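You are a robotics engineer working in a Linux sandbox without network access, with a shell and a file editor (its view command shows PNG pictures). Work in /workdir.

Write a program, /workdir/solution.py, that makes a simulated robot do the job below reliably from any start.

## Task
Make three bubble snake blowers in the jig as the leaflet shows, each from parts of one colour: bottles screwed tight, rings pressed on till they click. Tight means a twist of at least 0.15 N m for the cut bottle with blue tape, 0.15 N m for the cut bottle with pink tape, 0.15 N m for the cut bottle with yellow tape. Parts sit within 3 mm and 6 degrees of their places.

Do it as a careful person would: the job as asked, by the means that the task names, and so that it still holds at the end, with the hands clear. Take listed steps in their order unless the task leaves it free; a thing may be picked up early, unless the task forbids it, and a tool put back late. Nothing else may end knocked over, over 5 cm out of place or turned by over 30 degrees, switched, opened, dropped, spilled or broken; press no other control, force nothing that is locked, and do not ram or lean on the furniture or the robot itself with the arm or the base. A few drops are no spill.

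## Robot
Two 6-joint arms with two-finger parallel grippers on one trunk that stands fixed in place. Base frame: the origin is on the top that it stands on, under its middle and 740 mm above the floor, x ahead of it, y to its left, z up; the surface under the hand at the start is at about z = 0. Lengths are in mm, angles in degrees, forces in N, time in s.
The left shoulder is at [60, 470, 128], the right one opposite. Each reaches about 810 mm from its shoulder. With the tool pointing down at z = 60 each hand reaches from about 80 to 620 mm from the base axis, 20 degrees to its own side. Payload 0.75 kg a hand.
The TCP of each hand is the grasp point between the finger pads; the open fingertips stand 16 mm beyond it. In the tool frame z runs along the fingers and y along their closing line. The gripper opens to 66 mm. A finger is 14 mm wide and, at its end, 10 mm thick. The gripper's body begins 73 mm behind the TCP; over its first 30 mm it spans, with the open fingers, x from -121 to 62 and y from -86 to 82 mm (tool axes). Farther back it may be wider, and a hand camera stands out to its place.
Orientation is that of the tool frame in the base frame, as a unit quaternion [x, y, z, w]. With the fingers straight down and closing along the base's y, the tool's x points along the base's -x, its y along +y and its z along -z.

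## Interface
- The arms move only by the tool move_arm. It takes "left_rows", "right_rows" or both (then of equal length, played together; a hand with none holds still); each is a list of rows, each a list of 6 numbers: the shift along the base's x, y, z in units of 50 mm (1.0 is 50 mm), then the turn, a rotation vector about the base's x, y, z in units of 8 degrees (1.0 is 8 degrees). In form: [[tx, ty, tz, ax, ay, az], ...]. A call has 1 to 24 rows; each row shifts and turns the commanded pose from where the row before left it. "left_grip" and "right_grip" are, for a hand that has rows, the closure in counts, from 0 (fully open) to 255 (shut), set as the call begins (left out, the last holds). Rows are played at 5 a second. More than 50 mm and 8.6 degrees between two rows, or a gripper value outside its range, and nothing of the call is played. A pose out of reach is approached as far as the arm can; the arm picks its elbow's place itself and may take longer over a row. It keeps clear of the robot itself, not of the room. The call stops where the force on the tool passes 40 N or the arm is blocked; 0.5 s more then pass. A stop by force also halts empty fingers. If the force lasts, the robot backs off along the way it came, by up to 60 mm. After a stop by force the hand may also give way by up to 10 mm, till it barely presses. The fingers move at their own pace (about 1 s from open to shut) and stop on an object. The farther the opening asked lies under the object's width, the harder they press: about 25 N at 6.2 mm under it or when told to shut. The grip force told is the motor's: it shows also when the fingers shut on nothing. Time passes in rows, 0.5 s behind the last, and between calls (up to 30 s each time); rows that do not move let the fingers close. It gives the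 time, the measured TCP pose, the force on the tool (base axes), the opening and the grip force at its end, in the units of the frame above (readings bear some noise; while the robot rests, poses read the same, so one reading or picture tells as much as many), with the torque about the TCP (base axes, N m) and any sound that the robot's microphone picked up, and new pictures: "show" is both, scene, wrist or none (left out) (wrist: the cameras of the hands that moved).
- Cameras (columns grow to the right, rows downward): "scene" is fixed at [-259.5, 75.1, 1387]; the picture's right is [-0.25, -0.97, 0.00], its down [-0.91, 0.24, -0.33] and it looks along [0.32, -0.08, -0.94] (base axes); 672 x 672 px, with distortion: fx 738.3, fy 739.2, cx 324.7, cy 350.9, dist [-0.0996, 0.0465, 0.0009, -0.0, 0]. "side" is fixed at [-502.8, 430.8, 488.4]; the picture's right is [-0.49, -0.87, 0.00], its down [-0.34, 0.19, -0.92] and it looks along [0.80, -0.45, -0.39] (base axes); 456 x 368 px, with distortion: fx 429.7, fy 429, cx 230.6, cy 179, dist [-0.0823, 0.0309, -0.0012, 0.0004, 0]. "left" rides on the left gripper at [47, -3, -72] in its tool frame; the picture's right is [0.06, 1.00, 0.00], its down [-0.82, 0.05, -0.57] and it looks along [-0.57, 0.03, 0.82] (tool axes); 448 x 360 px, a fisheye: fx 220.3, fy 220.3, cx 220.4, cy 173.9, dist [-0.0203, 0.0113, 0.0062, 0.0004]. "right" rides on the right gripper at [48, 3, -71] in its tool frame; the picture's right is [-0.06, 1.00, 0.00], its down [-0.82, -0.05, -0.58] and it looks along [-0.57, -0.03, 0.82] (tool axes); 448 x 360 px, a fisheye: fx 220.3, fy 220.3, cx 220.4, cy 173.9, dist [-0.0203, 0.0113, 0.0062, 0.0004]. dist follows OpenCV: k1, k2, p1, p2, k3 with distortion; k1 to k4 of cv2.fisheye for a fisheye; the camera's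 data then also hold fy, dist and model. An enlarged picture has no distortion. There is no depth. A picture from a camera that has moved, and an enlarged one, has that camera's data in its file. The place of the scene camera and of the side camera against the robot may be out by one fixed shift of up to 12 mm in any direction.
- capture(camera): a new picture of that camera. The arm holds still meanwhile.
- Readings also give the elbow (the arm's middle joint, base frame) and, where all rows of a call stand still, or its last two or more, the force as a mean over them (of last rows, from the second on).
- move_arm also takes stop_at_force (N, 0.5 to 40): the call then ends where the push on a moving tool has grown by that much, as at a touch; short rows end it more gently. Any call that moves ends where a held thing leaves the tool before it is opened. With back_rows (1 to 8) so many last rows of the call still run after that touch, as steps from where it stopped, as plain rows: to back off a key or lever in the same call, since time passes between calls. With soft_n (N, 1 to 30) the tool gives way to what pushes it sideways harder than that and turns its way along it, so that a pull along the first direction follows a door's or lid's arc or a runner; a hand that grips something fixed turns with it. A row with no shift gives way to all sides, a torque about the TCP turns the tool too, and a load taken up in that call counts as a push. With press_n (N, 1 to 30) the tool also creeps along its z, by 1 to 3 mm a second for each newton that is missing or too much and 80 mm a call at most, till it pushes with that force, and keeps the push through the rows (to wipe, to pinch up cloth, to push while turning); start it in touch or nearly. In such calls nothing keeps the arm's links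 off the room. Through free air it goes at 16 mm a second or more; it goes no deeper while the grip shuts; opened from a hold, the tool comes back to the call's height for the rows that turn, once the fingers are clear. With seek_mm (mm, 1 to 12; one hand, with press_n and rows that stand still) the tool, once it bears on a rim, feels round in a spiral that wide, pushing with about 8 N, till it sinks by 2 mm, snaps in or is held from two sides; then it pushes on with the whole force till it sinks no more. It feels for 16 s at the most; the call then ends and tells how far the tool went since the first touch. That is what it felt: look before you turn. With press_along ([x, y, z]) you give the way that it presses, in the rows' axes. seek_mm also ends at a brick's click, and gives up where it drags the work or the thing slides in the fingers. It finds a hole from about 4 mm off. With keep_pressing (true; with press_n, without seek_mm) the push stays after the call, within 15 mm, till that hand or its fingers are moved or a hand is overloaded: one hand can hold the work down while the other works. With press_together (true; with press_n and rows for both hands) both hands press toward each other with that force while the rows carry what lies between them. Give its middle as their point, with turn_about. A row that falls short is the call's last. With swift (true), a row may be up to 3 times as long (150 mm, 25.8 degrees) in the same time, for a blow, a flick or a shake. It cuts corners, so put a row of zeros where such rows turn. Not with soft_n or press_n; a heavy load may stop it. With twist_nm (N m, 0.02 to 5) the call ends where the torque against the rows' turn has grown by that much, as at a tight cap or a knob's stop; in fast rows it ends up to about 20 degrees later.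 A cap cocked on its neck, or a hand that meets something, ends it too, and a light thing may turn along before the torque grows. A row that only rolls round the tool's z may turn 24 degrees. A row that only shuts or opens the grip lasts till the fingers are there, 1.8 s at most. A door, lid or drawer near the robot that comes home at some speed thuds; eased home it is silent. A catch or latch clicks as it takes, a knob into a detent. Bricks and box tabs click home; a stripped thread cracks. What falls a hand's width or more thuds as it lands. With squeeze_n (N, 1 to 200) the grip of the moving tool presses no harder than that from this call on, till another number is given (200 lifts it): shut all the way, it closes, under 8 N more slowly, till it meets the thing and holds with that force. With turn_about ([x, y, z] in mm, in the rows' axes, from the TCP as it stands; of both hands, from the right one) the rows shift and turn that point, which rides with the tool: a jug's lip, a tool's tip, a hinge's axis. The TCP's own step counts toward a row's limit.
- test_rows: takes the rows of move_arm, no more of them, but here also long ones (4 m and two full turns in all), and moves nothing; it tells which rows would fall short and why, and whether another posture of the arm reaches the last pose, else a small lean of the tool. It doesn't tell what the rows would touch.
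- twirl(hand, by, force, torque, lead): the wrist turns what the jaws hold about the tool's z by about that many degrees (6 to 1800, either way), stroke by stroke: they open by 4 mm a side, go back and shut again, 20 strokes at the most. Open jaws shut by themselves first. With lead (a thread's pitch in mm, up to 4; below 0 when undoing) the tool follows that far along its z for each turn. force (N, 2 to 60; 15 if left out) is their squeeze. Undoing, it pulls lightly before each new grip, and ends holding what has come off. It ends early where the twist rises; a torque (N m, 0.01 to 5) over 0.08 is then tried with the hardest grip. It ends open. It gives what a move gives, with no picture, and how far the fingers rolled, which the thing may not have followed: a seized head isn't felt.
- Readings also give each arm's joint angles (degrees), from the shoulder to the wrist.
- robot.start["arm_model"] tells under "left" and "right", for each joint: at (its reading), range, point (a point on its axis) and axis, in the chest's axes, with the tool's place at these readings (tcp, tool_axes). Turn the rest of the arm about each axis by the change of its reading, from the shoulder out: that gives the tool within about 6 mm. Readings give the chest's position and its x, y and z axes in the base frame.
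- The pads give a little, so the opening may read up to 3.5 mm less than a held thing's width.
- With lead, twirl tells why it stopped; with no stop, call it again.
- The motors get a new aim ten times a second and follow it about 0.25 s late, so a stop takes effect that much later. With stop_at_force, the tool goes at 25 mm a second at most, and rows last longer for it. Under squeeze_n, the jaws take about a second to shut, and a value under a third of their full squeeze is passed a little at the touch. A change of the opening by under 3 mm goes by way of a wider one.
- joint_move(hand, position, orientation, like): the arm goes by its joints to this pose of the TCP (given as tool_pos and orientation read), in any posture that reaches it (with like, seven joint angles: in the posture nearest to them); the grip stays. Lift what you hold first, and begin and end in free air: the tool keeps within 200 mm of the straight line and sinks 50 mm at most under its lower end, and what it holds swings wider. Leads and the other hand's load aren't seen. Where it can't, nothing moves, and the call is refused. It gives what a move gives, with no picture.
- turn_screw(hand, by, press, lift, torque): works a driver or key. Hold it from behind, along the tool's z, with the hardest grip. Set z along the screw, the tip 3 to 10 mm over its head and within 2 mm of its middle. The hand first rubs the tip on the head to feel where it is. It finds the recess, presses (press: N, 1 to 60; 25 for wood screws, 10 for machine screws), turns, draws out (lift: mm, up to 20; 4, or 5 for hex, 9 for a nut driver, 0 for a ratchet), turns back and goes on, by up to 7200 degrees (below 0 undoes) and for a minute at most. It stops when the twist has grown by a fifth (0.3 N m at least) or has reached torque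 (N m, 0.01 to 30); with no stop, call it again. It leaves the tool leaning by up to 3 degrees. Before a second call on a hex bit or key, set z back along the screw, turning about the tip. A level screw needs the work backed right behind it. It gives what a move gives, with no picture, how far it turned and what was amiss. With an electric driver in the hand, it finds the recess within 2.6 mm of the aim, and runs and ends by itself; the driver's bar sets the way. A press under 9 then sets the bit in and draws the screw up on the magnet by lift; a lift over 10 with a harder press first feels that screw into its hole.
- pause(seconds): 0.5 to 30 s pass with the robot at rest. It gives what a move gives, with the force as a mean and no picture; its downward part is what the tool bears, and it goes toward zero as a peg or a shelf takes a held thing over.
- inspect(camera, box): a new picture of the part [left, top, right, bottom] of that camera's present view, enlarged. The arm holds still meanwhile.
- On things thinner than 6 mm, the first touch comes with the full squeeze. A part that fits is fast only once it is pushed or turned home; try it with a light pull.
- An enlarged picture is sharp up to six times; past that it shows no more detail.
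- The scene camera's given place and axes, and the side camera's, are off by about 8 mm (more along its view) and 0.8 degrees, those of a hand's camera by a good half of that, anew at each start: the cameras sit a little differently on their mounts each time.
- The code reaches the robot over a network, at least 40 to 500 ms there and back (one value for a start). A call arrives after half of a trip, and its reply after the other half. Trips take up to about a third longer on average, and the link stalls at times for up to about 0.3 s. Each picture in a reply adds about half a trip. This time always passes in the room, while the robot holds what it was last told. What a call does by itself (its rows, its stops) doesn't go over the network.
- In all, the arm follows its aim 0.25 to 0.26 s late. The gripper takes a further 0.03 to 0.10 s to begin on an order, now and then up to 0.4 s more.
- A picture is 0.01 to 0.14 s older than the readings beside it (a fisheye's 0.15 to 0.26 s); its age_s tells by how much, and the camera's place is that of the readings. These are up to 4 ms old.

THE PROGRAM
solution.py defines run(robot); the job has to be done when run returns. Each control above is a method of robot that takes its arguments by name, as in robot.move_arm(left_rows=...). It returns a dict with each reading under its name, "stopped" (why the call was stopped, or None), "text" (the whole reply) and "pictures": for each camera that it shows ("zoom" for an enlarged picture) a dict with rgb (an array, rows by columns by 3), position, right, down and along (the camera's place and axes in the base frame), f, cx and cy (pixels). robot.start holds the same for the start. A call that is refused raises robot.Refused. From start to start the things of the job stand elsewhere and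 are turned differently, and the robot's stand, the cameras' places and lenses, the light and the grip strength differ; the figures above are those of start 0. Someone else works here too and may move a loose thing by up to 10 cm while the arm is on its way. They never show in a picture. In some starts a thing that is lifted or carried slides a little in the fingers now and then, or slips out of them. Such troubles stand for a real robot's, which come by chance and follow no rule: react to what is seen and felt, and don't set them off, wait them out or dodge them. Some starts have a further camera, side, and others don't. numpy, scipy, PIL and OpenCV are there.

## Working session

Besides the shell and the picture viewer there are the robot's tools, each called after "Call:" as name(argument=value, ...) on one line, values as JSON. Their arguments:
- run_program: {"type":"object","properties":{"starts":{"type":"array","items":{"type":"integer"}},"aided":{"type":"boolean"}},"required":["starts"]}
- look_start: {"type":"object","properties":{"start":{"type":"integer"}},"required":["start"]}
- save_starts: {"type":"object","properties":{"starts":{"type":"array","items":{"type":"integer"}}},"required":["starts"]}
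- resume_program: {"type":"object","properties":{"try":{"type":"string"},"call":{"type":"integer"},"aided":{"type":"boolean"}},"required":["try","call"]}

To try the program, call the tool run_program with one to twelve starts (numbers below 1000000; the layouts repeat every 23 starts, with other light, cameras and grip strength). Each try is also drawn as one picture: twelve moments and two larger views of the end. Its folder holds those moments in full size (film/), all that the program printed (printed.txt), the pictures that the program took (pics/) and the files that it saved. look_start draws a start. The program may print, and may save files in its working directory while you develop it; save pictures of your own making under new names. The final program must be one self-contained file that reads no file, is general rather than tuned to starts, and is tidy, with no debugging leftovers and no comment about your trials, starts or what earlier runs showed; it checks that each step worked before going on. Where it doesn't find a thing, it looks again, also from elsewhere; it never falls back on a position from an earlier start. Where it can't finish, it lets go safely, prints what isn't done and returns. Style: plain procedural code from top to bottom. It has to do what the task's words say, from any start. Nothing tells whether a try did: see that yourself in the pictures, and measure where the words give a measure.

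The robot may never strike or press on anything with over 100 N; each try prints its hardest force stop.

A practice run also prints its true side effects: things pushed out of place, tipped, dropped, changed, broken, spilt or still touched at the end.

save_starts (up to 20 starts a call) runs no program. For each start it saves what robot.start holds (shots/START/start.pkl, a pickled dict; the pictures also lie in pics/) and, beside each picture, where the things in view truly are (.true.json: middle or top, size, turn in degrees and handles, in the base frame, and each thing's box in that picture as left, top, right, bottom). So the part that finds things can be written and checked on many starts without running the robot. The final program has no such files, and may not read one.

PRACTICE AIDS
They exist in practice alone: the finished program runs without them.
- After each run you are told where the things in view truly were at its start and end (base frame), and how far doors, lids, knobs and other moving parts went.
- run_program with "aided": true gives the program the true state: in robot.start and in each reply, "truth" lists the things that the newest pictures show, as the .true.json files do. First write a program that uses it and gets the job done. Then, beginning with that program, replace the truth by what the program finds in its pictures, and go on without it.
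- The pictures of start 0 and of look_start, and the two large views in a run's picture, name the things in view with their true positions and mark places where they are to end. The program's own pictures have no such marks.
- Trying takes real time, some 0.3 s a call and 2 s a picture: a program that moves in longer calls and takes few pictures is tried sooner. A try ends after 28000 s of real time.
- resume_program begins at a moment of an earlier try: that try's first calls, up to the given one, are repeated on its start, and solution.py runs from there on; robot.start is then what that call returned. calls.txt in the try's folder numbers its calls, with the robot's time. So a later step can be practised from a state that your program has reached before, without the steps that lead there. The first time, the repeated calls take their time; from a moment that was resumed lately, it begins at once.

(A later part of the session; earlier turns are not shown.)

```bash
cd /workdir; cat src/d_map* src/e_find*
```

```text
# ---------------------------------------------------------------- finding parts and calibrating

# outlines as (z, radius)
PROFILES = {'mouthpiece': [(0, 11.2), (6, 8.6), (19, 8.6), (20, 21), (29.7, 21), (30, 17.7), (43.8, 17.7)],
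            'valve': [(0, 13), (1.5, 13), (2, 7.5), (25, 7.5)],
            'bottle': [(0, 13), (16, 14.5), (24, 14.5), (36, 20.5), (50, 24), (116, 24)],
            'hood': [(0, 27.5), (22, 26.2)],
            'ring': [(0, 29.5), (13.8, 29.5)]}
PARTS = [(kind, 'orange' if kind == 'valve' else colour) for kind in PROFILES for colour in SOCKETS]
SHAPES = {part: shape_of(*part) for part in PARTS}
LYING = {'mouthpiece': 92, 'valve': 103, 'bottle': 90, 'hood': 93}  # how far a part leans when it lies on the table
UPRIGHT = {kind: [np.eye(3)] for kind in PROFILES}
TIPPED = {kind: [rot([0, 0, yaw]) @ rot([0, tilt, 0]) for tilt in tilts for yaw in range(0, 360, step)]
          for kind, tilts, step in (('mouthpiece', [68, 92], 30), ('valve', [103], 30), ('bottle', [48, 70, 90], 20),
                                    ('hood', [20, 55, 93], 30), ('ring', [20, 50, 90], 30))}
for upended in ('mouthpiece', 'bottle'):
    TIPPED[upended].append(rot([0, 180, 0]))


def height_of(kind):
    return PROFILES[kind][-1][0]


def radius_of(kind):
    return max(radius for _, radius in PROFILES[kind])


def centre_of(thing):
    """The middle of a thing's coloured portion."""
    coloured = [solid for solid in SHAPES[thing['part']] if solid['colour'] != 'collar']
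    return apply(thing['T'], middle_of(coloured)[0])


def lowest(kind, T):
    z, radius = np.array(PROFILES[kind]).T
    return (T[2, 3] + z * T[2, 2] - radius * norm(T[:2, 2])).min()


def turned_over(kind, T):
    return T @ pose(rot([0, 180, 0]), UP * height_of(kind))


def on_table(kind, R, spot=(0, 0)):
    """The pose of a part that rests on the table in the attitude R, with its middle over a spot."""
    T = pose(R, -R[:, 2] * height_of(kind) / 2)
    return shift(*spot, -lowest(kind, T)) @ T


def patches(view, colour):
    """Middle pixel and size of each patch of a colour that may be a part on the table."""
    mask = ((likeness(view, colour) > COLOURS[colour][2]) & (view['blind'] < .3)).astype(np.uint8)
    _, _, stats, middles = cv2.connectedComponentsWithStats(cv2.morphologyEx(mask, cv2.MORPH_CLOSE, np.ones((3, 3))))
    for stat, pixel in zip(stats[1:], middles[1:]):
        p = at_height(view, pixel, 20)
        scale = scale_at(view, p)
        if -120 < p[0] < 720 and abs(p[1]) < 760 and scale > .38 and stat[4] > max(16, 80 * scale ** 2):
            yield pixel, stat[2:4].max()


def guesses(view, pixel, size, parts, attitudes):
    """The few parts and poses on the table whose silhouettes suit a patch best."""
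    found = []
    for part, R in ((part, R) for part in parts for R in attitudes[part[0]]):
        resting = on_table(part[0], R)
        middle = centre_of(dict(part=part, T=resting))
        T = shift(*at_height(view, pixel, middle[2]) - middle) @ resting
        match, offset, _ = overlap(view, SHAPES[part], T, max(size / 2, 26 * scale_at(view, T[:3, 3])))
        found.append(dict(part=part, T=shift(*at_height(view, pixel + offset, middle[2]) - middle) @ resting, match=match))
    found.sort(key=lambda guess: -guess['match'])
    return [guess for guess in found[:4] if guess['match'] > max(.4, found[0]['match'] - .15)]


def collar_seen(views, T):
    """How plainly the views show a bottle's white collar where the pose T puts it."""
    band = np.array([circle(14.5, z, 24) for z in np.arange(12.5, 21, 2)])
    X, outward, scores = apply(T, band), band * [1, 1, 0] @ T[:3, :3].T, []
    for view in views:
        pixels = project(view, X)
        facing = shown(view, pixels) & ((outward * unit(eye_of(view) - X)).sum(-1) > 3)
        scores.append(((sample(likeness(view, 'collar'), pixels) * facing).sum(1) / np.maximum(facing.sum(1), 5)).max())
    return np.mean(scores)


def fit_part(views, guess, spread, reach):
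    """A guess fitted to the views, along with the poses that it is easily mistaken for."""
    kind, starts = guess['part'][0], [guess['T']]
    reversible = kind == 'bottle' and lean(guess['T']) > 60
    if kind == 'mouthpiece':
        starts.append(guess['T'] @ spin(30))
    if reversible:
        starts.append(guess['T'] @ pose(rot([0, 180, 0]), 2 * apply(inv(guess['T']), centre_of(guess))))
    fits = [fit(views, SHAPES[guess['part']], T, spread, reach) for T in starts]
    T, support = max(fits, key=lambda f: f[1] + (collar_seen(views, f[0]) if reversible else 0))
    return dict(part=guess['part'], T=T, support=support, socket=None)


def sightings(view):
    """The upright parts that one view shows beyond doubt, with their middles in the camera's frame."""
    seen = []
    for colour in {colour for _, colour in PARTS}:
        parts = sorted({part for part in PARTS if part[1] == colour})
        for pixel, size in patches(view, colour):
            best = guesses(view, pixel, size, parts, UPRIGHT)[:1]
            if best and best[0]['match'] > .55 and best[0]['part'][0] != 'bottle':
                thing = fit_part([view], best[0], [25, 25, 12, 3, 3, 20], 5)
                match, _, sight = overlap(view, SHAPES[thing['part']], thing['T'])
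                if match > .66 and sight > .9:
                    seen.append(dict(thing, view=view, local=apply(inv(view['T']), centre_of(thing))))
    return seen


def true_camera(arm, view):
    return forward(arm['hand'], view['joints'] + arm['offsets']) @ view['on_tool'] @ arm['mount']


def calibrate(arms, views):
    """Find each arm's joint offsets and camera mount from parts that were seen more than once.

    Gives the number of sightings that each arm's result rests on."""
    seen = [sighting for view in views for sighting in sightings(view)]
    local = np.array([sighting['local'] for sighting in seen]).reshape(-1, 3)
    distance = norm(local, axis=1, keepdims=True)
    which = np.array([[view is sighting['view'] for view in views].index(True) for sighting in seen], int)
    heights = np.array([height_of(sighting['part'][0]) / 2 for sighting in seen])
    spread = np.r_[np.tile([1.5, 1.5, 1.5, 3, 3, 4, 6, 6, 6, .6, .6, .6], 2), .02]

    def cameras(x):
        for arm, values in zip(arms.values(), x[:-1].reshape(2, 12)):
            arm.update(offsets=values[:6], mount=pose(rot(values[9:]), values[6:9]))
        return np.array([true_camera(arms[view['hand']], view) for view in views])[which]

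    def places(x):
        C = cameras(x)
        directions = np.einsum('nij,nj->ni', C[:, :3, :3], unit(local))
        return C[:, :3, 3] + directions * distance * (1 + x[-1]), directions

    def residuals(x, together):
        points, directions = places(x)
        flat = points + directions * ((heights - points[:, 2]) / directions[:, 2])[:, None]
        weights = together * (directions[:, 2] / distance[:, 0]) ** 2
        miss = points - weights @ flat / weights.sum(1, keepdims=True)
        deep = (miss * directions).sum(1, keepdims=True)
        tips = [apply(arm['on_tool'] @ arm['mount'], arm['tcp']) / 1.5 for arm in arms.values()]
        return np.r_[(deep / (.02 * distance)).ravel(), ((miss - deep * directions) / (.004 * distance)).ravel(),
                     x / spread, np.ravel(tips)]

    x = np.zeros(len(spread))
    same = np.array([[a['part'] == b['part'] for a in seen] for b in seen]).reshape(len(seen), len(seen))
    widest = [30 if PARTS.count(sighting['part']) > 1 else np.inf for sighting in seen]
    for gate in (100, 45, 20, 8):
        points = places(x)[0][:, :2]
        together = same & (norm(points[:, None] - points, axis=-1) < np.minimum(gate, widest))
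        x = least_squares(residuals, x, args=(together,), loss='cauchy', f_scale=gate / 5, x_scale=spread).x
    cameras(x)
    for view in views:
        view['T'] = true_camera(arms[view['hand']], view)
    return [int((together.sum(1) > 1)[[s['view']['hand'] == hand for s in seen]].sum()) for hand in arms]


def find_fingers(arm, views):
    """Find the TCP in the hand camera's frame from the fingers' outlines."""
    arm['on_tool'] = views[0]['on_tool']
    fixed = [dict(view, T=arm['on_tool']) for view in views]
    T, _ = fit(fixed, finger_shape(views[0]['width']), np.eye(4), [5, 5, 5, .3, .3, .3], 10, lambda _, X: X[:, 2] < -17)
    arm['tcp'] = apply(inv(arm['on_tool']), T[:3, 3])


def mask_fingers(arm, view):
    R = (view['on_tool'] @ arm['mount'])[:3, :3].T
    mask_out(view, finger_shape(view['width'], True), view['T'] @ pose(R, arm['tcp']))
    if view.get('model') == 'fisheye':
        height, width = view['blind'].shape
        view['blind'][norm(mesh(np.arange(width), np.arange(height)) - [view['cx'], view['cy']], axis=-1) > 1.02 * view['f']] = 1


def hand_view(arm, reply, picture):
    """A hand camera's picture, placed where the camera truly is."""
    view = view_of(picture)
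    q = read_joints(reply, arm['hand'])
    view.update(hand=arm['hand'], joints=q, on_tool=inv(forward(arm['hand'], q)) @ view['T'],
                width=reply[arm['hand'] + '_gripper_width'])
    view['T'] = true_camera(arm, view)
    return view


def in_sight(views, thing, count=5):
    """The views that show a thing best. Seen along its axis, a bottle's tape is too thin to tell."""
    middle = centre_of(thing)
    near = [view for view in views if scale_at(view, middle) > .35 and shown(view, project(view, [middle]))[0]]
    if thing['part'][0] == 'bottle':
        near = [view for view in near if abs(unit(middle - eye_of(view)) @ thing['T'][:3, 2]) < .94]
    return sorted(near, key=lambda view: -scale_at(view, middle))[:count]


def judge(views, guess):
    """A guess fitted to all views that show it, and its merit: how well they bear it out."""
    slack = 3 if lean(guess['T']) < 10 else 12
    near = in_sight(views, guess)
    if not near:
        return dict(guess, merit=0.)
    thing = fit_part(near, guess, [15, 15, 2 * slack, slack, slack, 20], 7)
    results = [overlap(view, SHAPES[thing['part']], thing['T'], 2) for view in in_sight(views, thing, 8)]
    matches = sorted((match for match, _, sight in results if sight > .7), reverse=True)
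    best = matches[:max(2, len(matches) - 2)]
    sunk = max(0, abs(lowest(thing['part'][0], thing['T']) - 6) - 12)
    thing['merit'] = sum(best) / (len(best) + .25) + thing['support'] - sunk / 40 - .1 * (lean(thing['T']) > 10)
    return thing


def tidied(T):
    """A pose, levelled where it is nearly upright."""
    return levelled(T) if lean(T) < 6 else T


def covers(thing, view, pixel):
    """Whether a pixel lies on a thing's coloured portion."""
    return norm(np.cross(centre_of(thing) - eye_of(view), rays(view, pixel))) < radius_of(thing['part'][0]) + 3


def find_parts(views, wanted, known, hints=()):
    """Look for the wanted parts in the views: at the hints, and among the patches that the known things don't explain."""
    found, options, wanted = [], [judge(views, hint) for hint in hints], list(wanted)
    for attitudes, enough in ((UPRIGHT, 1.2), (TIPPED, .8)):
        spots = [(view, colour, *patch) for view in views for colour in {colour for _, colour in wanted}
                 for patch in patches(view, colour)]
        for view, colour, pixel, size in sorted(spots, key=lambda spot: -spot[3]):
            sure = known + found + [option for option in options if option['merit'] > 1.2]
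            if not any(thing['part'][1] == colour and covers(thing, view, pixel) for thing in sure):
                parts = sorted({part for part in wanted if part[1] == colour})
                options += [judge(views, guess) for guess in guesses(view, pixel, size, parts, attitudes)]
        for option in sorted(options, key=lambda option: -option['merit']):
            apart = all(norm(centre_of(option) - centre_of(thing)) > 22 for thing in known + found)
            if option['merit'] > enough and option['part'] in wanted and apart:
                wanted.remove(option['part'])
                found.append(dict(option, T=tidied(option['T'])))
    return found
```

```bash
cd /workdir; cat src/e_furniture* src/f_motion*
```

```text
def averaged(views, feature, points):
    """The mean of a picture feature at points in space, over the views that show them."""
    total, count = 0., 1e-3
    for view in views:
        pixels = project(view, points)
        weight = shown(view, pixels) * np.clip(650 - norm(points - eye_of(view), axis=-1), 0, 200) / 200
        total, count = total + weight * sample(feature(view), pixels), count + weight
    return total / np.maximum(count, .5)


def find_boards(views):
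    """The jig and the peg board, each as pose and support, from a top view of the wood on the table."""
    ground = mesh(np.arange(-150, 850, 4), np.arange(-850, 850, 4))
    window = mesh(np.arange(-180, 181, 4), np.arange(-180, 181, 4))
    wood = averaged(views, lambda view: np.clip(likeness(view, 'wood') / .1 - .7, 0, 1),
                    np.concatenate([ground, np.full_like(ground[..., :1], 13)], -1)).astype(np.float32) - .3

    def outside(shape, T, points):
        return (np.abs((points - T[:2, 3]) @ T[:2, :2]) - shape[0]['high'][2, :2]).max(-1)

    def best_place(shape, wood):
        best = (-np.inf,)
        for yaw in range(0, 180, 3):
            out = outside(shape, spin(yaw), window)
            score = cv2.matchTemplate(wood, np.where(out < 0, 1, -1 * (out < 12)).astype(np.float32), cv2.TM_CCORR)
            row, column = np.unravel_index(score.argmax(), score.shape)
            best = max(best, (score[row, column], yaw, *ground[row + 45, column + 45]))
        guess = shift(*best[2:]) @ spin(best[1])
        near = [view for view in views if scale_at(view, guess[:3, 3]) > .5] or views
        T, support = fit(near, shape, guess, [8, 8, .3, .1, .1, 3], 8)
        return (T, support), np.where(outside(shape, T, ground) < 8, np.float32(0), wood)

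    first, rest = best_place(JIG, wood)
    second, other_rest = best_place(JIG, rest)
    if second[1] > first[1]:
        first, rest = second, np.where(other_rest == rest, wood, np.float32(0))
    return first, best_place(PEG_BOARD, rest)[0]


def find_leaflet(views):
    """The pose of the leaflet's stand: its sheet is printed on, and lighter than what surrounds it."""
    foot, top = LEAFLET[0]['low'][0] * [1, 0, 1], LEAFLET[0]['high'][0] * [1, 0, 1]

    def on_sheet(across, up):
        points = mesh(across, up).reshape(-1, 2)
        return foot + points[:, 1:] * unit(top - foot) + points[:, :1] * [0, 1, 0]

    def border(out):
        return np.vstack([on_sheet([-210 - out, 210 + out], np.linspace(20, 277, 8)),
                          on_sheet(np.linspace(-190, 190, 8), [-out, 297 + out])])

    def grey(view):
        return np.log(blurred(view, .6).mean(-1) + 20)

    def busy(view):
        return cv2.blur(np.clip(standing_out(-grey(view), 7) * 6 - .3, 0, 1), (9, 9))

    def placed(points, places):
        return np.array([apply(shift(x, y) @ spin(yaw), points) for x, y, yaw in places])

    places = mesh(np.arange(440, 620, 20), np.arange(-460, 460, 15), [-12, 0, 12]).reshape(-1, 3)
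    score = averaged(views, busy, placed(on_sheet(np.linspace(-190, 190, 9), np.linspace(30, 270, 5)), places)).mean(1)
    best = places[score.argmax()] * [1, 1, 0]
    for step, counts in ((10, (7, 14, 4)), (4, (4, 4, 4))):
        places = best + mesh(*(np.arange(-n, n + 1) for n in counts)).reshape(-1, 3) * step * [1, 1, .35]
        inside, outside = placed(border(-.8 * step), places), placed(border(.8 * step), places)
        score = 0.
        for view in views:
            a, b = project(view, inside), project(view, outside)
            score += (np.clip(sample(grey(view), a) - sample(grey(view), b), -.1, .25) * (shown(view, a) & shown(view, b))).sum(1)
        best = places[score.argmax()]
    return fit(views, LEAFLET, shift(*best[:2]) @ spin(best[2]), [4, 4, .3, .1, .1, 1.5], 5)[0]

# ---------------------------------------------------------------- keeping clear of things

LIMITS = np.array([[-165, -95, 20, -160, 8, -160], [165, 62, 150, 160, 121, 160]])
LEVERS = np.array([8, 8, 7, 2.5, 3.5, 2])  # about how far the hand moves for a degree of each joint
# boxes round the hand as x, |y| and z ranges in the tool frame; the y of a finger counts from its inner face
FINGER_BOXES = np.array([[-4, 10, 0, 10, 0, 16], [-10, 17, 0, 15, -20, 0], [-19, 25, 0, 22, -42, -20], [-28, 31, 0, 28, -73, -42]])
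BODY_BOXES = np.array([[-28, 28, 0, 86, -103, -73], [20, 63, 0, 16, -103, -70], [-121, -28, 0, 25, -142, -93],
                       [-36, 36, 0, 42, -230, -100]])


def skin(profile, step, margin=0.):
    """Points (x, y, z, margin) on the surface of a round body with an outline of (z, radius)."""
    outline = np.array([(profile[0][0], 0), *profile, (profile[-1][0], 0)], float)
    rings = [p for a, b in zip(outline, outline[1:]) for p in np.linspace(a, b, int(norm(b - a) / step) + 1, endpoint=False)]
    points = np.vstack([circle(radius, z, int(2 * np.pi * radius / step) + 1) for z, radius in rings])
    return np.c_[points, np.full(len(points), margin)]


def slab(low, high, step, margin=0.):
    """Points (x, y, z, margin) on the top and the sides of the solid between two oblongs."""
    faces = [high] + [[low[i], low[i - 1], high[i - 1], high[i]] for i in range(4)]
    points = []
    for a, b, c, d in faces:
        across = int(norm(b - a) / step) + 2
        points.append(np.linspace(np.linspace(a, b, across), np.linspace(d, c, across), int(norm(d - a) / step) + 2).reshape(-1, 3))
    return np.c_[np.vstack(points), np.full(len(np.vstack(points)), margin)]


def moved(T, points):
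    return np.c_[apply(T, points[:, :3]), points[:, 3]]


SKINS = {kind: skin(profile, 8) for kind, profile in PROFILES.items()}
ROBOT_SKIN = np.vstack([skin([(0, 52), (60, 48), (62, 34), (95, 34)], 14, 5),
                        moved(pose(rot([0, -14, 0]), [0, 0, 80]), skin([(0, 20), (500, 20)], 20, 14))] +
                       [moved(shift(60, y), skin([(0, 102), (79, 102), (80, 55), (165, 55)], 14, 8))
                        for y in (-SHOULDER[1], SHOULDER[1])])


def furniture_skin(job):
    sockets = [moved(shift(x), skin([(12, 28), (41.2, 28)], 8)) for x in SOCKETS.values()]
    pegs = [moved(shift(*peg['axis']), skin([(14, 8), (34, 8)], 8)) for peg in PEG_BOARD[1:]]
    return np.vstack([ROBOT_SKIN, moved(job['leaflet'], slab(LEAFLET[0]['low'], LEAFLET[0]['high'], 18, 7)),
                      moved(job['jig'], np.vstack([slab(JIG[0]['low'], JIG[0]['high'], 10, 1)] + sockets)),
                      moved(job['peg board'], np.vstack([slab(PEG_BOARD[0]['low'], PEG_BOARD[0]['high'], 10, 1)] + pegs))])


def obstacles(job, *leave_out):
    return np.vstack([job['furniture']] + [moved(thing['T'], SKINS[thing['part'][0]]) for thing in job['things']
                                           if not any(thing is other for other in leave_out)])


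def hand_room(tool, width, points):
    """The distance from the hand, open to width, to the nearest of the points or to the table."""
    boxes = np.vstack([FINGER_BOXES + np.array([0, 0, 1, 1, 0, 0]) * width / 2, BODY_BOXES])
    centres, halves = (boxes[:, 1::2] + boxes[:, ::2]) / 2, (boxes[:, 1::2] - boxes[:, ::2]) / 2
    up = tool[2, :3] * [1, -np.sign(tool[2, 1]), 1]
    table = (tool[2, 3] + centres @ up - halves @ np.abs(up)).min() + 5
    P = (points[:, :3] - tool[:3, 3]) @ tool[:3, :3]
    P[:, 1] = np.abs(P[:, 1])
    near = (P[:, 1] < 120) & (np.abs(P[:, 0] + 30) < 125) & (np.abs(P[:, 2] + 105) < 155)
    gaps = np.maximum(np.abs(P[near, None] - centres) - halves, 0)
    return min(table, (np.sqrt((gaps * gaps).sum(-1).min(1)) - points[near, 3]).min(initial=30))


def body_room(T, length, radius, points):
    """The distance from a cylinder along T's z to the nearest of the points."""
    P = (points[:, :3] - T[:3, 3]) @ T[:3, :3]
    side = np.maximum(np.hypot(P[:, 0], P[:, 1]) - radius, 0)
    return (np.hypot(side, np.maximum(np.abs(P[:, 2] - length / 2) - length / 2, 0)) - points[:, 3]).min(initial=1e3)


def part_room(kind, T, points):
    return body_room(T, height_of(kind), radius_of(kind), points)


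def arm_room(hand, q, width, points):
    """The least room round the hand and the forearm, the arm's own upper arm included."""
    upper, fore, tool = links(hand, q)
    own = np.c_[apply(upper, np.linspace(UP * 40, UP * 220, 7)), np.full(7, 32)]
    return min(hand_room(tool, width, np.vstack([points, own])), body_room(fore, FOREARM, 32, points[points[:, 2] > 60]))


def joints_for(arm, T):
    """The true joint angles that put the TCP at T, or None where the arm can't take them."""
    q = inverse(arm['hand'], T @ shift(*-tcp_offset(arm)))
    return q if q is not None and (q > LIMITS[0]).all() and (q < LIMITS[1]).all() else None


def tcp_offset(arm):
    return apply(arm['on_tool'] @ arm['mount'], arm['tcp']) if 'tcp' in arm else np.zeros(3)


def tool_of(arm):
    """Where the tool truly is."""
    return forward(arm['hand'], arm['q']) @ shift(*tcp_offset(arm))


def home_of(hand):
    return inverse(hand, pointing([270, 480 * SIDE[hand], 250]))


def between(a, b, step):
    return np.linspace(a, b, int(norm((b - a) * LEVERS) / step) + 2)[1:]


def other_arm(job, arm):
    return next(other for other in job['arms'].values() if other is not arm)


def room_gauge(job, arm):
    """A function that gives, for joint angles, the room round an arm and round what it holds."""
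    hand, held, other = arm['hand'], arm['held'], other_arm(job, arm)
    _, fore, tool = links(other['hand'], other['q'])
    points = np.vstack([obstacles(job, held), np.c_[apply(fore, np.linspace(0 * UP, FOREARM * UP, 6)), np.full(6, 50)],
                        np.c_[apply(tool, [[0, 0, -20], [-20, 0, -110]]), [70, 115]]])

    def room(q):
        gap = arm_room(hand, q, arm['width'], points)
        if held:
            T = forward(hand, q) @ arm['grip']
            gap = min(gap, part_room(held['part'][0], T, points), lowest(held['part'][0], T))
        return gap
    return room


def waypoints(arm, ends):
    """Joint angles to go by: over both ends of a move, and high over the table."""
    hand, nodes = arm['hand'], [home_of(arm['hand'])]
    for q, rise, share in itertools.product(ends, (35, 90, 170), (0, .12, .3)):
        T = forward(hand, q)
        inward = (SHOULDER * [1, SIDE[hand], 1] - T[:3, 3]) * [share, share, 0]
        nodes.append(joints_for(arm, shift(*inward + UP * rise) @ T))
    nodes += [q - [0, angle, 0, 0, 0, 0] for q in ends for angle in (5, 12, 24) if q[1] - angle > LIMITS[0, 1]]
    nodes += [joints_for(arm, pointing([x, y * SIDE[hand], 300], heading * SIDE[hand], 15))
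              for x, y, heading in itertools.product((180, 330), (120, 300), (-130, -50, 30))]
    return [q for q in nodes if q is not None]


def shortest(nodes, clear):
    """The hops of the shortest clear way from the first of the nodes to the second, or None."""
    cost, checked = norm((nodes[:, None] - nodes) * LEVERS, axis=-1) + 30, set()
    while True:
        length, before = dijkstra(cost, indices=1, return_predecessors=True)
        if np.isinf(length[0]):
            return None
        hops, node = [], 0
        while node != 1:
            hops.append((node, before[node]))
            node = before[node]
        for a, b in hops:
            if (a, b) not in checked and not all(clear(q) for q in between(nodes[a], nodes[b], 20)):
                cost[a, b] = cost[b, a] = np.inf
                break
            checked.add((a, b))
        else:
            return [(nodes[a], nodes[b]) for a, b in hops]


def route(job, arm, goal):
    """Joint angles that lead to the goal with room for the arm and for what it holds."""
    room = room_gauge(job, arm)
    ends = [(q, room(q)) for q in (arm['q'], goal)]
    for wanted in (22, 12, 5):
        def clear(q):
            return room(q) > min(wanted, *(gap - 2 + wanted / 180 * norm((q - end) * LEVERS) for end, gap in ends))

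        hops = shortest(np.array([arm['q'], goal, *filter(clear, waypoints(arm, (arm['q'], goal)))]), clear)
        if hops:
            return [q for a, b in hops for q in between(a, b, 30 if arm['held'] else 42)]
    raise RuntimeError('no free way for the %s arm' % arm['hand'])


# ---------------------------------------------------------------- moving

STILL = [0.] * 6
FRICTION = 8


def play_at(q):
    """How far each joint's aim runs ahead of the joint when it moves; the shoulder's grows with its load."""
    return np.array([.12, np.clip(.47 + .013 * q[1], .3, .95), .45, .05, .08, .1])


def take_reading(job, reply):
    for hand, arm in job['arms'].items():
        arm.update(reply=reply, q=read_joints(reply, hand) + arm['offsets'], width=reply[hand + '_gripper_width'])
        if arm['held']:
            arm['held']['T'] = tool_of(arm) @ arm['grip']


def push_of(arm):
    """How hard the tool bears on what is under it; friction alone shows as up to FRICTION."""
    return arm['reply'][arm['hand'] + '_contact_force'][2]


def rows_for(arm, path):
    """Rows that lead the joints along a path, taking up each joint's play where it turns round."""
    rows, q = [], arm['q']
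    for target in path:
        play = play_at(q)
        lead = np.where(np.abs(target - q) > .08, np.sign(target - q) * play, np.clip(arm['lead'], -play, play))
        A, B = (forward(arm['hand'], aim - arm['offsets']) for aim in (q + arm['lead'], target + lead))
        row = np.r_[(B[:3, 3] - A[:3, 3]) / 50, rotvec(B[:3, :3] @ A[:3, :3].T) / 8]
        count = int(max(norm(row[:3]), norm(row[3:])) / .98) + 1
        rows += [(row / count).tolist()] * count
        q, arm['lead'] = target, lead
    return rows


def drive(job, paths, show=False, touching=False, **options):
    """Play a path of joint angles for each hand named; gives the last reply.

    In free air, a miss is made up for in later moves. In touch it is not, so the push stays bounded."""
    arms = [job['arms'][hand] for hand in paths]
    rows = {arm['hand'] + '_rows': rows_for(arm, paths[arm['hand']]) for arm in arms}
    count = max(1, max(map(len, rows.values())) + 2 * show)
    for first in range(0, count, 24):
        last = min(first + 24, count)
        reply = job['robot'].move_arm(**{key: (value + [STILL] * count)[first:last] for key, value in rows.items()},
                                      show='wrist' if show and last == count else 'none', **options)
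        job['heard'] += str(reply.get('heard') or '')
        if reply['stopped']:
            break
    goals = [(paths[arm['hand']] or [arm['q']])[-1] for arm in arms]
    take_reading(job, reply)
    for arm, goal in zip(arms, goals):
        limit = 0 if reply['stopped'] else np.inf if touching or push_of(arm) > FRICTION else play_at(goal)
        arm['lead'] = np.clip(arm['lead'] + goal - arm['q'], -limit, limit)
    if reply['stopped'] and 'torque' not in reply['stopped']:
        job['upset'] = True
        raise RuntimeError(reply['stopped'])
    return reply


def reaching(arm, T):
    """The joint angles for a tool pose; where that would stretch the arm, the tool leans a little."""
    axis = unit(np.cross(UP, SHOULDER * [1, SIDE[arm['hand']], 1] - T[:3, 3]))
    for angle in range(12):
        q = inverse(arm['hand'], nudge(T, np.r_[0, 0, 0, angle * axis], T[:3, 3]) @ shift(*-tcp_offset(arm)))
        if q is not None and q[2] > 18:
            return q
    raise RuntimeError('out of reach of the %s arm' % arm['hand'])


def line_to(arm, goal, step):
    """Joint angles along the straight line from the tool's pose to the goal."""
    start = tool_of(arm)
    way = np.r_[goal[:3, 3] - start[:3, 3], rotvec(goal[:3, :3] @ start[:3, :3].T)]
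    count = int(max(norm(way[:3]), 2 * norm(way[3:])) / step) + 1
    return [reaching(arm, nudge(start, way * k / count, start[:3, 3])) for k in range(1, count + 1)]


def glide(job, arm, goal, step=10., **options):
    return drive(job, {arm['hand']: line_to(arm, goal, step)}, **options)


def settle(job, arm, goal, point=(0, 0, 0), within=.8):
    """Come down in ever shorter steps till a point that rides with the tool is where the goal puts it.

    The hand turns back up only where it is far too low, which keeps the joints' play taken up.
    Where it meets something on the way, it stays just above that."""
    for _ in range(9):
        miss = apply(tool_of(arm), point) - apply(goal, point)
        twist = norm(rotvec(goal[:3, :3] @ tool_of(arm)[:3, :3].T))
        if push_of(arm) > FRICTION:
            goal = shift(z=max(0, miss[2] + 1.5)) @ goal
            glide(job, arm, goal, 7)
        elif miss[2] < -max(3, 2.5 * within):
            glide(job, arm, shift(z=10) @ goal, 7)
        elif max(norm(miss[:2]), twist / 1.2, miss[2] / 1.3) < within:
            return
        else:
            glide(job, arm, shift(z=min(miss[2], .25 * miss[2])) @ goal, 7)


def travel(job, arm, goal, **options):
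    """Go by a free way to the tool pose or the joint angles goal.

    The arm sags on its way, so it goes with its shoulder raised and comes down most of that at the end."""
    q = goal if np.ndim(goal) == 1 else reaching(arm, goal)
    path, shoulder = route(job, arm, q), np.eye(6)[1]
    if len(path) > 3:
        drive(job, {arm['hand']: [point - min(2, .7 * k) * shoulder for k, point in enumerate(path, 1)]})
        path = between(arm['q'], q, 12)
    return drive(job, {arm['hand']: [point - .4 * shoulder for point in path]}, **options)


def vantage(job, arm, tool, pivot):
    """A tool pose to look from: leaned about the pivot as far as the reach calls for, and raised till it has room."""
    room, axis = room_gauge(job, arm), unit(np.cross(UP, SHOULDER * [1, SIDE[arm['hand']], 1] - pivot))
    for rise, angle in itertools.product(range(0, 140, 15), range(0, 50, 4)):
        q = joints_for(arm, nudge(tool, np.r_[rise * UP, angle * axis], pivot))
        if q is not None and q[2] > 35 and room(q) > 12:
            return q
    raise RuntimeError('no place for the %s hand to look from' % arm['hand'])


def set_fingers(job, arm, width, squeeze=200, **options):
    counts = int(np.clip(round(255 * (1 - width / 66)), 0, 255))
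    return drive(job, {arm['hand']: []}, touching=True, squeeze_n=squeeze, **{arm['hand'] + '_grip': counts}, **options)


def look(job, arm, reply=None):
    """The hand camera's view: from a reply that holds its picture, or else a new one."""
    if not (reply and arm['hand'] in (reply.get('pictures') or ())):
        reply = job['robot'].capture(camera=arm['hand'])
    view = hand_view(arm, arm['reply'], reply['pictures'][arm['hand']])
    if 'tcp' in arm:
        arm['on_tool'] = view['on_tool']
        mask_fingers(arm, view)
    return view
```

```bash
cd /workdir; cat src/g_plan* src/h_survey*
```

```text
# ---------------------------------------------------------------- choosing hands, grasps and resting places

TILTS = [0, 15, -15, 30, -30, 45, -45, 60, -60, 75, 90, 105, 120, 135]  # of the hand against the part's axis
GRIP_HEIGHTS = {'mouthpiece': 41, 'valve': 22, 'bottle': 96, 'hood': 11, 'ring': 7.5}
GRIPS = {kind: [(height, tilt) for tilt in TILTS] for kind, height in GRIP_HEIGHTS.items()}
GRIPS['bottle'] = [(height, tilt) for tilt in TILTS for height in (96, 68, 8) if height > 8 or tilt >= 90]
TELLING_TILTS = {'mouthpiece': 30, 'valve': 0}  # below these, the camera looks too nearly along the part to see it lean
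RISES = {'mouthpiece': 48, 'valve': 40, 'bottle': 42, 'hood': 36, 'ring': 36}  # straight way down to a part or a place
BEARERS = {'valve': 'mouthpiece', 'bottle': 'mouthpiece', 'hood': 'bottle', 'ring': 'hood'}
SEATS = {'mouthpiece': 12.6, 'valve': 30, 'bottle': 31.7, 'hood': 96, 'ring': 11}  # above the origin of the bearer
PADS = np.array([3.2, 0, 11])  # in the tool frame
HEADINGS = np.arange(0, 360, 20)
NO_MOVE = dict(cost=np.inf)


def part_for(kind, colour):
    return kind, 'orange' if kind == 'valve' else colour


def placed(job, kind, colour):
    """The part of a kind that sits in the blower of a colour, or None."""
    return next((thing for thing in job['things'] if thing['socket'] == colour and thing['part'][0] == kind), None)


def seat_of(job, kind, colour):
    bearer = placed(job, BEARERS.get(kind), colour)
    return (bearer['T'] if bearer else job['jig'] @ shift(SOCKETS[colour])) @ shift(z=SEATS[kind])


def width_at(kind, height):
    return 2 * np.interp(height, *np.array(PROFILES[kind]).T)


def opening_for(width):
    return min(66., width + 18)


def grasp_of(height, tilt, heading):
    """A tool pose in a part's frame, with the middle of the pads on the part's axis."""
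    return pointing(UP * height, heading, tilt) @ shift(*-PADS)


def strain(arm, kind, width, tool, points):
    """How awkward it is to come straight down to a tool pose with open fingers; infinite where it can't be done."""
    if tool[2, 2] > -.2 or abs(tool[2, 1]) > .45:
        return np.inf
    path = [joints_for(arm, shift(z=rise) @ tool) for rise in (RISES[kind], 0, RISES[kind] / 2)]
    if any(q is None for q in path):
        return np.inf
    room = 12.
    for q in path:
        room = min(room, arm_room(arm['hand'], q, opening_for(width), points))
        if room < 1:
            return np.inf
    elbow, (roll, pitch, twist) = min(q[2] for q in path), np.abs(path[1][3:])
    failures = sum(norm(T[:3, 3] - tool[:3, 3]) < 20 and np.sum(T[:3, :3] * tool[:3, :3]) > 2.85 for T in arm['failed'])
    return (12 / room + (max(0, 60 - elbow) / 12) ** 2 + (roll / 70) ** 2 + (twist / 170) ** 2 + max(0, 25 - pitch) / 10
            + ((180 - lean(tool)) / 30) ** 2 + 20 * tool[2, 1] ** 2 + 4 * failures)


def covered(kind, T, points, margin):
    """Whether any of the points lies in the way of a part that goes straight up from T."""
    P = apply(inv(T), np.vstack([points[:, :3] - UP * rise for rise in range(8, RISES[kind], 8)]))
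    return (norm(P[:, :2], axis=1) < np.interp(P[:, 2], *np.array(PROFILES[kind]).T, -99, -99) + margin).any()


def place_for(job, thing, T, socket=None, gone=()):
    """A pose for a thing among the obstacles, with room to remember how awkward its grasps are."""
    stack = [other for other in job['things'] if socket and other['socket'] == socket]
    points = obstacles(job, thing, *stack, *gone)
    blocked = covered(thing['part'][0], T, points[len(job['furniture']):], 5 if socket else -3)
    near = norm(points[:, :2] - T[:2, 3], axis=1) < 170 + 1.2 * points[:, 2]
    return dict(kind=thing['part'][0], T=T, socket=socket, points=points[near], blocked=blocked, strains={})


def strains_at(place, arm, height, tilt):
    """How awkward each heading of a grasp is. A bottle is screwed in with an upright hand."""
    key, kind = (arm['hand'], height, tilt), place['kind']
    if key not in place['strains']:
        barred = place['blocked'] or place['socket'] and kind == 'bottle' and (tilt, height) != (0, GRIP_HEIGHTS[kind])
        unsure = max(0, TELLING_TILTS.get(kind, tilt) - tilt) / 7 if place['socket'] else 0
        place['strains'][key] = np.full(len(HEADINGS), np.inf) if barred else np.array(
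            [strain(arm, kind, width_at(kind, height), place['T'] @ grasp_of(height, tilt, heading), place['points'])
             for heading in HEADINGS]) + abs(height - GRIP_HEIGHTS[kind]) / 50 + unsure
    return place['strains'][key]


def best_move(job, start, goal):
    """The best way for one hand to take a part from one place to another."""
    best, kind, turns = NO_MOVE, start['kind'], HEADINGS - HEADINGS[:, None]
    for (height, tilt), arm in itertools.product(GRIPS[kind], job['arms'].values()):
        if (max(0, abs(tilt) - lean(goal['T'])) / 30) ** 2 + 2 > best['cost']:
            break
        picks = strains_at(start, arm, height, tilt)
        if np.isinf(picks).all():
            continue
        costs = picks[:, None] + strains_at(goal, arm, height, tilt)
        if kind == 'mouthpiece' and goal['socket']:
            costs[turns % 60 != 0] = np.inf
        i, j = np.unravel_index(costs.argmin(), costs.shape)
        if costs[i, j] < best['cost']:
            best = dict(cost=costs[i, j], arm=arm, grasp=grasp_of(height, tilt, HEADINGS[i]), width=width_at(kind, height),
                        goal=goal['T'] @ spin(turns[i, j]), socket=goal['socket'])
    return best


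def cheapest(moves):
    return min(moves, key=lambda move: move['cost'], default=NO_MOVE)


def best_way(job, start, goal, *stops):
    """The first move and the whole cost of the best way that calls at no more than one place of each list of stops."""
    best = best_move(job, start, goal)
    for place in stops[0] if stops and best['cost'] > 10 else []:
        move = best_move(job, start, place)
        if move['cost'] + 4 < best['cost']:
            best = cheapest([best, dict(move, cost=move['cost'] + 2 + best_way(job, place, goal, *stops[1:])['cost'])])
    return best


def free_spots(job, kind):
    """Free spots on the table, some that suit each hand and some that suit both."""
    spots, points = mesh(np.arange(120, 481, 15), np.arange(-420, 421, 15)).reshape(-1, 2), obstacles(job)
    room = cKDTree(points[points[:, 2] < 200, :2]).query(spots)[0] - radius_of(kind)
    left, right = (norm(spots - SHOULDER[:2] * [1, s], axis=1) for s in SIDE.values())
    for reach, count in ((np.maximum(left, right), 3), (np.abs(left - 350), 2), (np.abs(right - 350), 2)):
        score = np.where(room > 18, reach - 2 * np.minimum(room, 70), np.inf)
        for _ in range(count):
            if np.isfinite(score.min()):
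                spot = spots[score.argmin()]
                score[norm(spots - spot, axis=1) < 70] = np.inf
                yield spot


def resting_places(job, thing):
    """Free places where a thing can stand, and free places where it can lie."""
    kind, points = thing['part'][0], obstacles(job, thing)
    spots = list(free_spots(job, kind))
    lying = [on_table(kind, rot([0, 0, yaw]) @ rot([0, LYING[kind], 0]), spot)
             for spot in spots[-4:] for yaw in range(0, 360, 60) if kind in LYING]
    return ([place_for(job, thing, shift(*spot)) for spot in spots],
            [place_for(job, thing, T) for T in lying if part_room(kind, T, points) > 15])


def least_strain(job, place):
    best = np.inf
    for (height, tilt), arm in itertools.product(GRIPS[place['kind']], job['arms'].values()):
        if best > 6:
            best = min(best, strains_at(place, arm, height, tilt).min())
    return best


def gap_to(thing, point):
    """The distance, seen from above, from a point to a thing."""
    return norm(apply(thing['T'], SKINS[thing['part'][0]][:, :3])[:, :2] - point[:2], axis=1).min()


def hindrance(job, thing, place, waiting):
    """The loose thing that had better be cleared away from a place, if any."""
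    middle, awkward = centre_of(dict(thing, T=place['T'])), least_strain(job, place)
    near = sorted((other for other in job['things'] if not other['socket'] and gap_to(other, middle) < 120
                   and not any(other is one for one in (thing, *waiting))), key=lambda other: gap_to(other, middle))
    for count, other in enumerate(near[:4] if awkward > 6 else [], 1):
        if least_strain(job, place_for(job, thing, place['T'], place['socket'], near[:count])) + 4 < awkward:
            return other
    return None


def ends_for(job, thing, colour):
    """The place of a thing and, with a colour, its seat in that blower."""
    start = place_for(job, thing, thing['T'])
    return [start, place_for(job, thing, seat_of(job, thing['part'][0], colour), colour)] if colour else [start]


def next_move(job, thing, colour=None, waiting=()):
    """The move that gets a thing nearer to the blower of a colour or, with no colour, out of the way."""
    ends, best = ends_for(job, thing, colour), NO_MOVE
    for place in ends if len(waiting) < 2 else []:
        other = hindrance(job, thing, place, waiting)
        move = next_move(job, other, None, (*waiting, thing)) if other else NO_MOVE
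        if move['cost'] < 40:
            return dict(move, cost=move['cost'] + 8)
    standing, lying = resting_places(job, thing)
    for stops in ([standing], [lying + standing, standing]):
        if best['cost'] > 25 and colour:
            best = best_way(job, *ends, *stops)
        elif best['cost'] > 25:
            best = cheapest(best_move(job, *ends, place) for place in stops[0])
    return dict(best, thing=thing)


def plan(job, steps):
    """The next move toward one of the steps: to a blower, to a better place, or clearing the way."""
    pairs = [(thing, colour) for kind, colour in steps for thing in job['things']
             if thing['part'] == part_for(kind, colour) and not thing['socket']]
    best = cheapest(dict(best_move(job, *ends_for(job, *pair)), thing=pair[0]) for pair in pairs)
    for pair in pairs:
        if best['cost'] > (10 if best.get('socket') else 25):
            best = cheapest([best, next_move(job, *pair)])
    return best


# ---------------------------------------------------------------- surveying the table

# x, y and heading of the left hand's views; the right hand's mirror them
STATIONS = [(330, 540, 80), (420, 380, -5), (400, 170, -30), (170, 170, 0), (280, 90, -90), (330, 330, -90), (260, 400, -160)]
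OTHER_STATIONS = [(400, 480, 30), (380, 260, 50), (330, 130, 10), (200, 130, -45), (380, 150, -135), (240, 270, -60), (300, 520, 140)]


def new_job(robot):
    arms = {hand: dict(hand=hand, offsets=np.zeros(6), mount=np.eye(4), lead=np.zeros(6), held=None, span=0., failed=[])
            for hand in SIDE}
    job = dict(robot=robot, arms=arms, things=[], heard='', upset=False, lost=None)
    take_reading(job, robot.start)
    return job


def tour(job, stations, height):
    """Both hands' views from high over the table. The hands take turns in the middle."""
    views = []
    for pair in list(zip(stations, stations[2:] + stations[:2])) + [None]:
        paths = {}
        for i, (hand, arm) in enumerate(job['arms'].items()):
            goal = home_of(hand)
            if pair:
                x, y, heading = pair[i]
                goal = inverse(hand, pointing([x, y * SIDE[hand], height], heading * SIDE[hand]))
            paths[hand] = list(between(arm['q'], goal, 45))
        reply = drive(job, paths, show=bool(pair))
        if pair:
            views += [look(job, arm, reply) for arm in job['arms'].values()]
    return views


def survey(job):
    """Calibrate the arms and find the parts, the jig, the peg board and the leaflet."""
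    arms = job['arms']
    views = tour(job, STATIONS, 235)
    for hand, arm in arms.items():
        own = [view for view in views if view['hand'] == hand]
        arm['lens'] = dict(own[0], cache={})
        find_fingers(arm, own)
        for view in own:
            mask_fingers(arm, view)
    for stations in (OTHER_STATIONS, None):
        counts = calibrate(arms, views)
        take_reading(job, arms['left']['reply'])
        job['things'] = find_parts(views, PARTS, [])
        if stations is None or min(counts) >= 10 and not missing(job):
            break
        views += tour(job, stations, 235)
    (job['jig'], _), (job['peg board'], _) = find_boards(views)
    job['leaflet'] = find_leaflet(views)
    job['furniture'] = furniture_skin(job)


def look_round(job, arm, point):
    """One hand's views of the surroundings of a point, from up to three sides."""
    views, ahead = [], bearing(point - SHOULDER * [1, SIDE[arm['hand']], 1])
    for heading in ahead + np.array([-70, 0, 70]):
        tool = shift(*point[:2]) @ spin(heading) @ pointing([-90, 0, 195])
        try:
            views.append(look(job, arm, travel(job, arm, vantage(job, arm, tool, tool[:3, 3]), show=True)))
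        except RuntimeError:
            continue
    return views


def go_home(job):
    for arm in sorted(job['arms'].values(), key=lambda arm: norm((arm['q'] - home_of(arm['hand'])) * LEVERS), reverse=True):
        send_home(job, arm)


def send_home(job, arm):
    if norm((arm['q'] - home_of(arm['hand'])) * LEVERS) > 60:
        travel(job, arm, home_of(arm['hand']))


def forget(job, thing):
    job['things'] = [other for other in job['things'] if other is not thing]


def missing(job):
    parts = list(PARTS)
    for thing in job['things']:
        parts.remove(thing['part'])
    return parts


def search(job):
    """Look for the parts whose places aren't known: near where one was lost, then all over the table.

    After a fall or a bump, all loose parts are looked for anew."""
    if job['lost'] and not job['upset']:
        job['things'] += find_parts(look_round(job, *job['lost']), missing(job), job['things'])
    views, loose = [], [thing for thing in job['things'] if not thing['socket']]
    for stations in (STATIONS, OTHER_STATIONS):
        if missing(job) or job['upset']:
            go_home(job)
            views += tour(job, stations, 235)
            fitted = [thing for thing in job['things'] if thing['socket']]
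            job.update(things=fitted, upset=False)
            job['things'] = fitted + find_parts(views, missing(job), fitted, loose)
    job['lost'] = None
```

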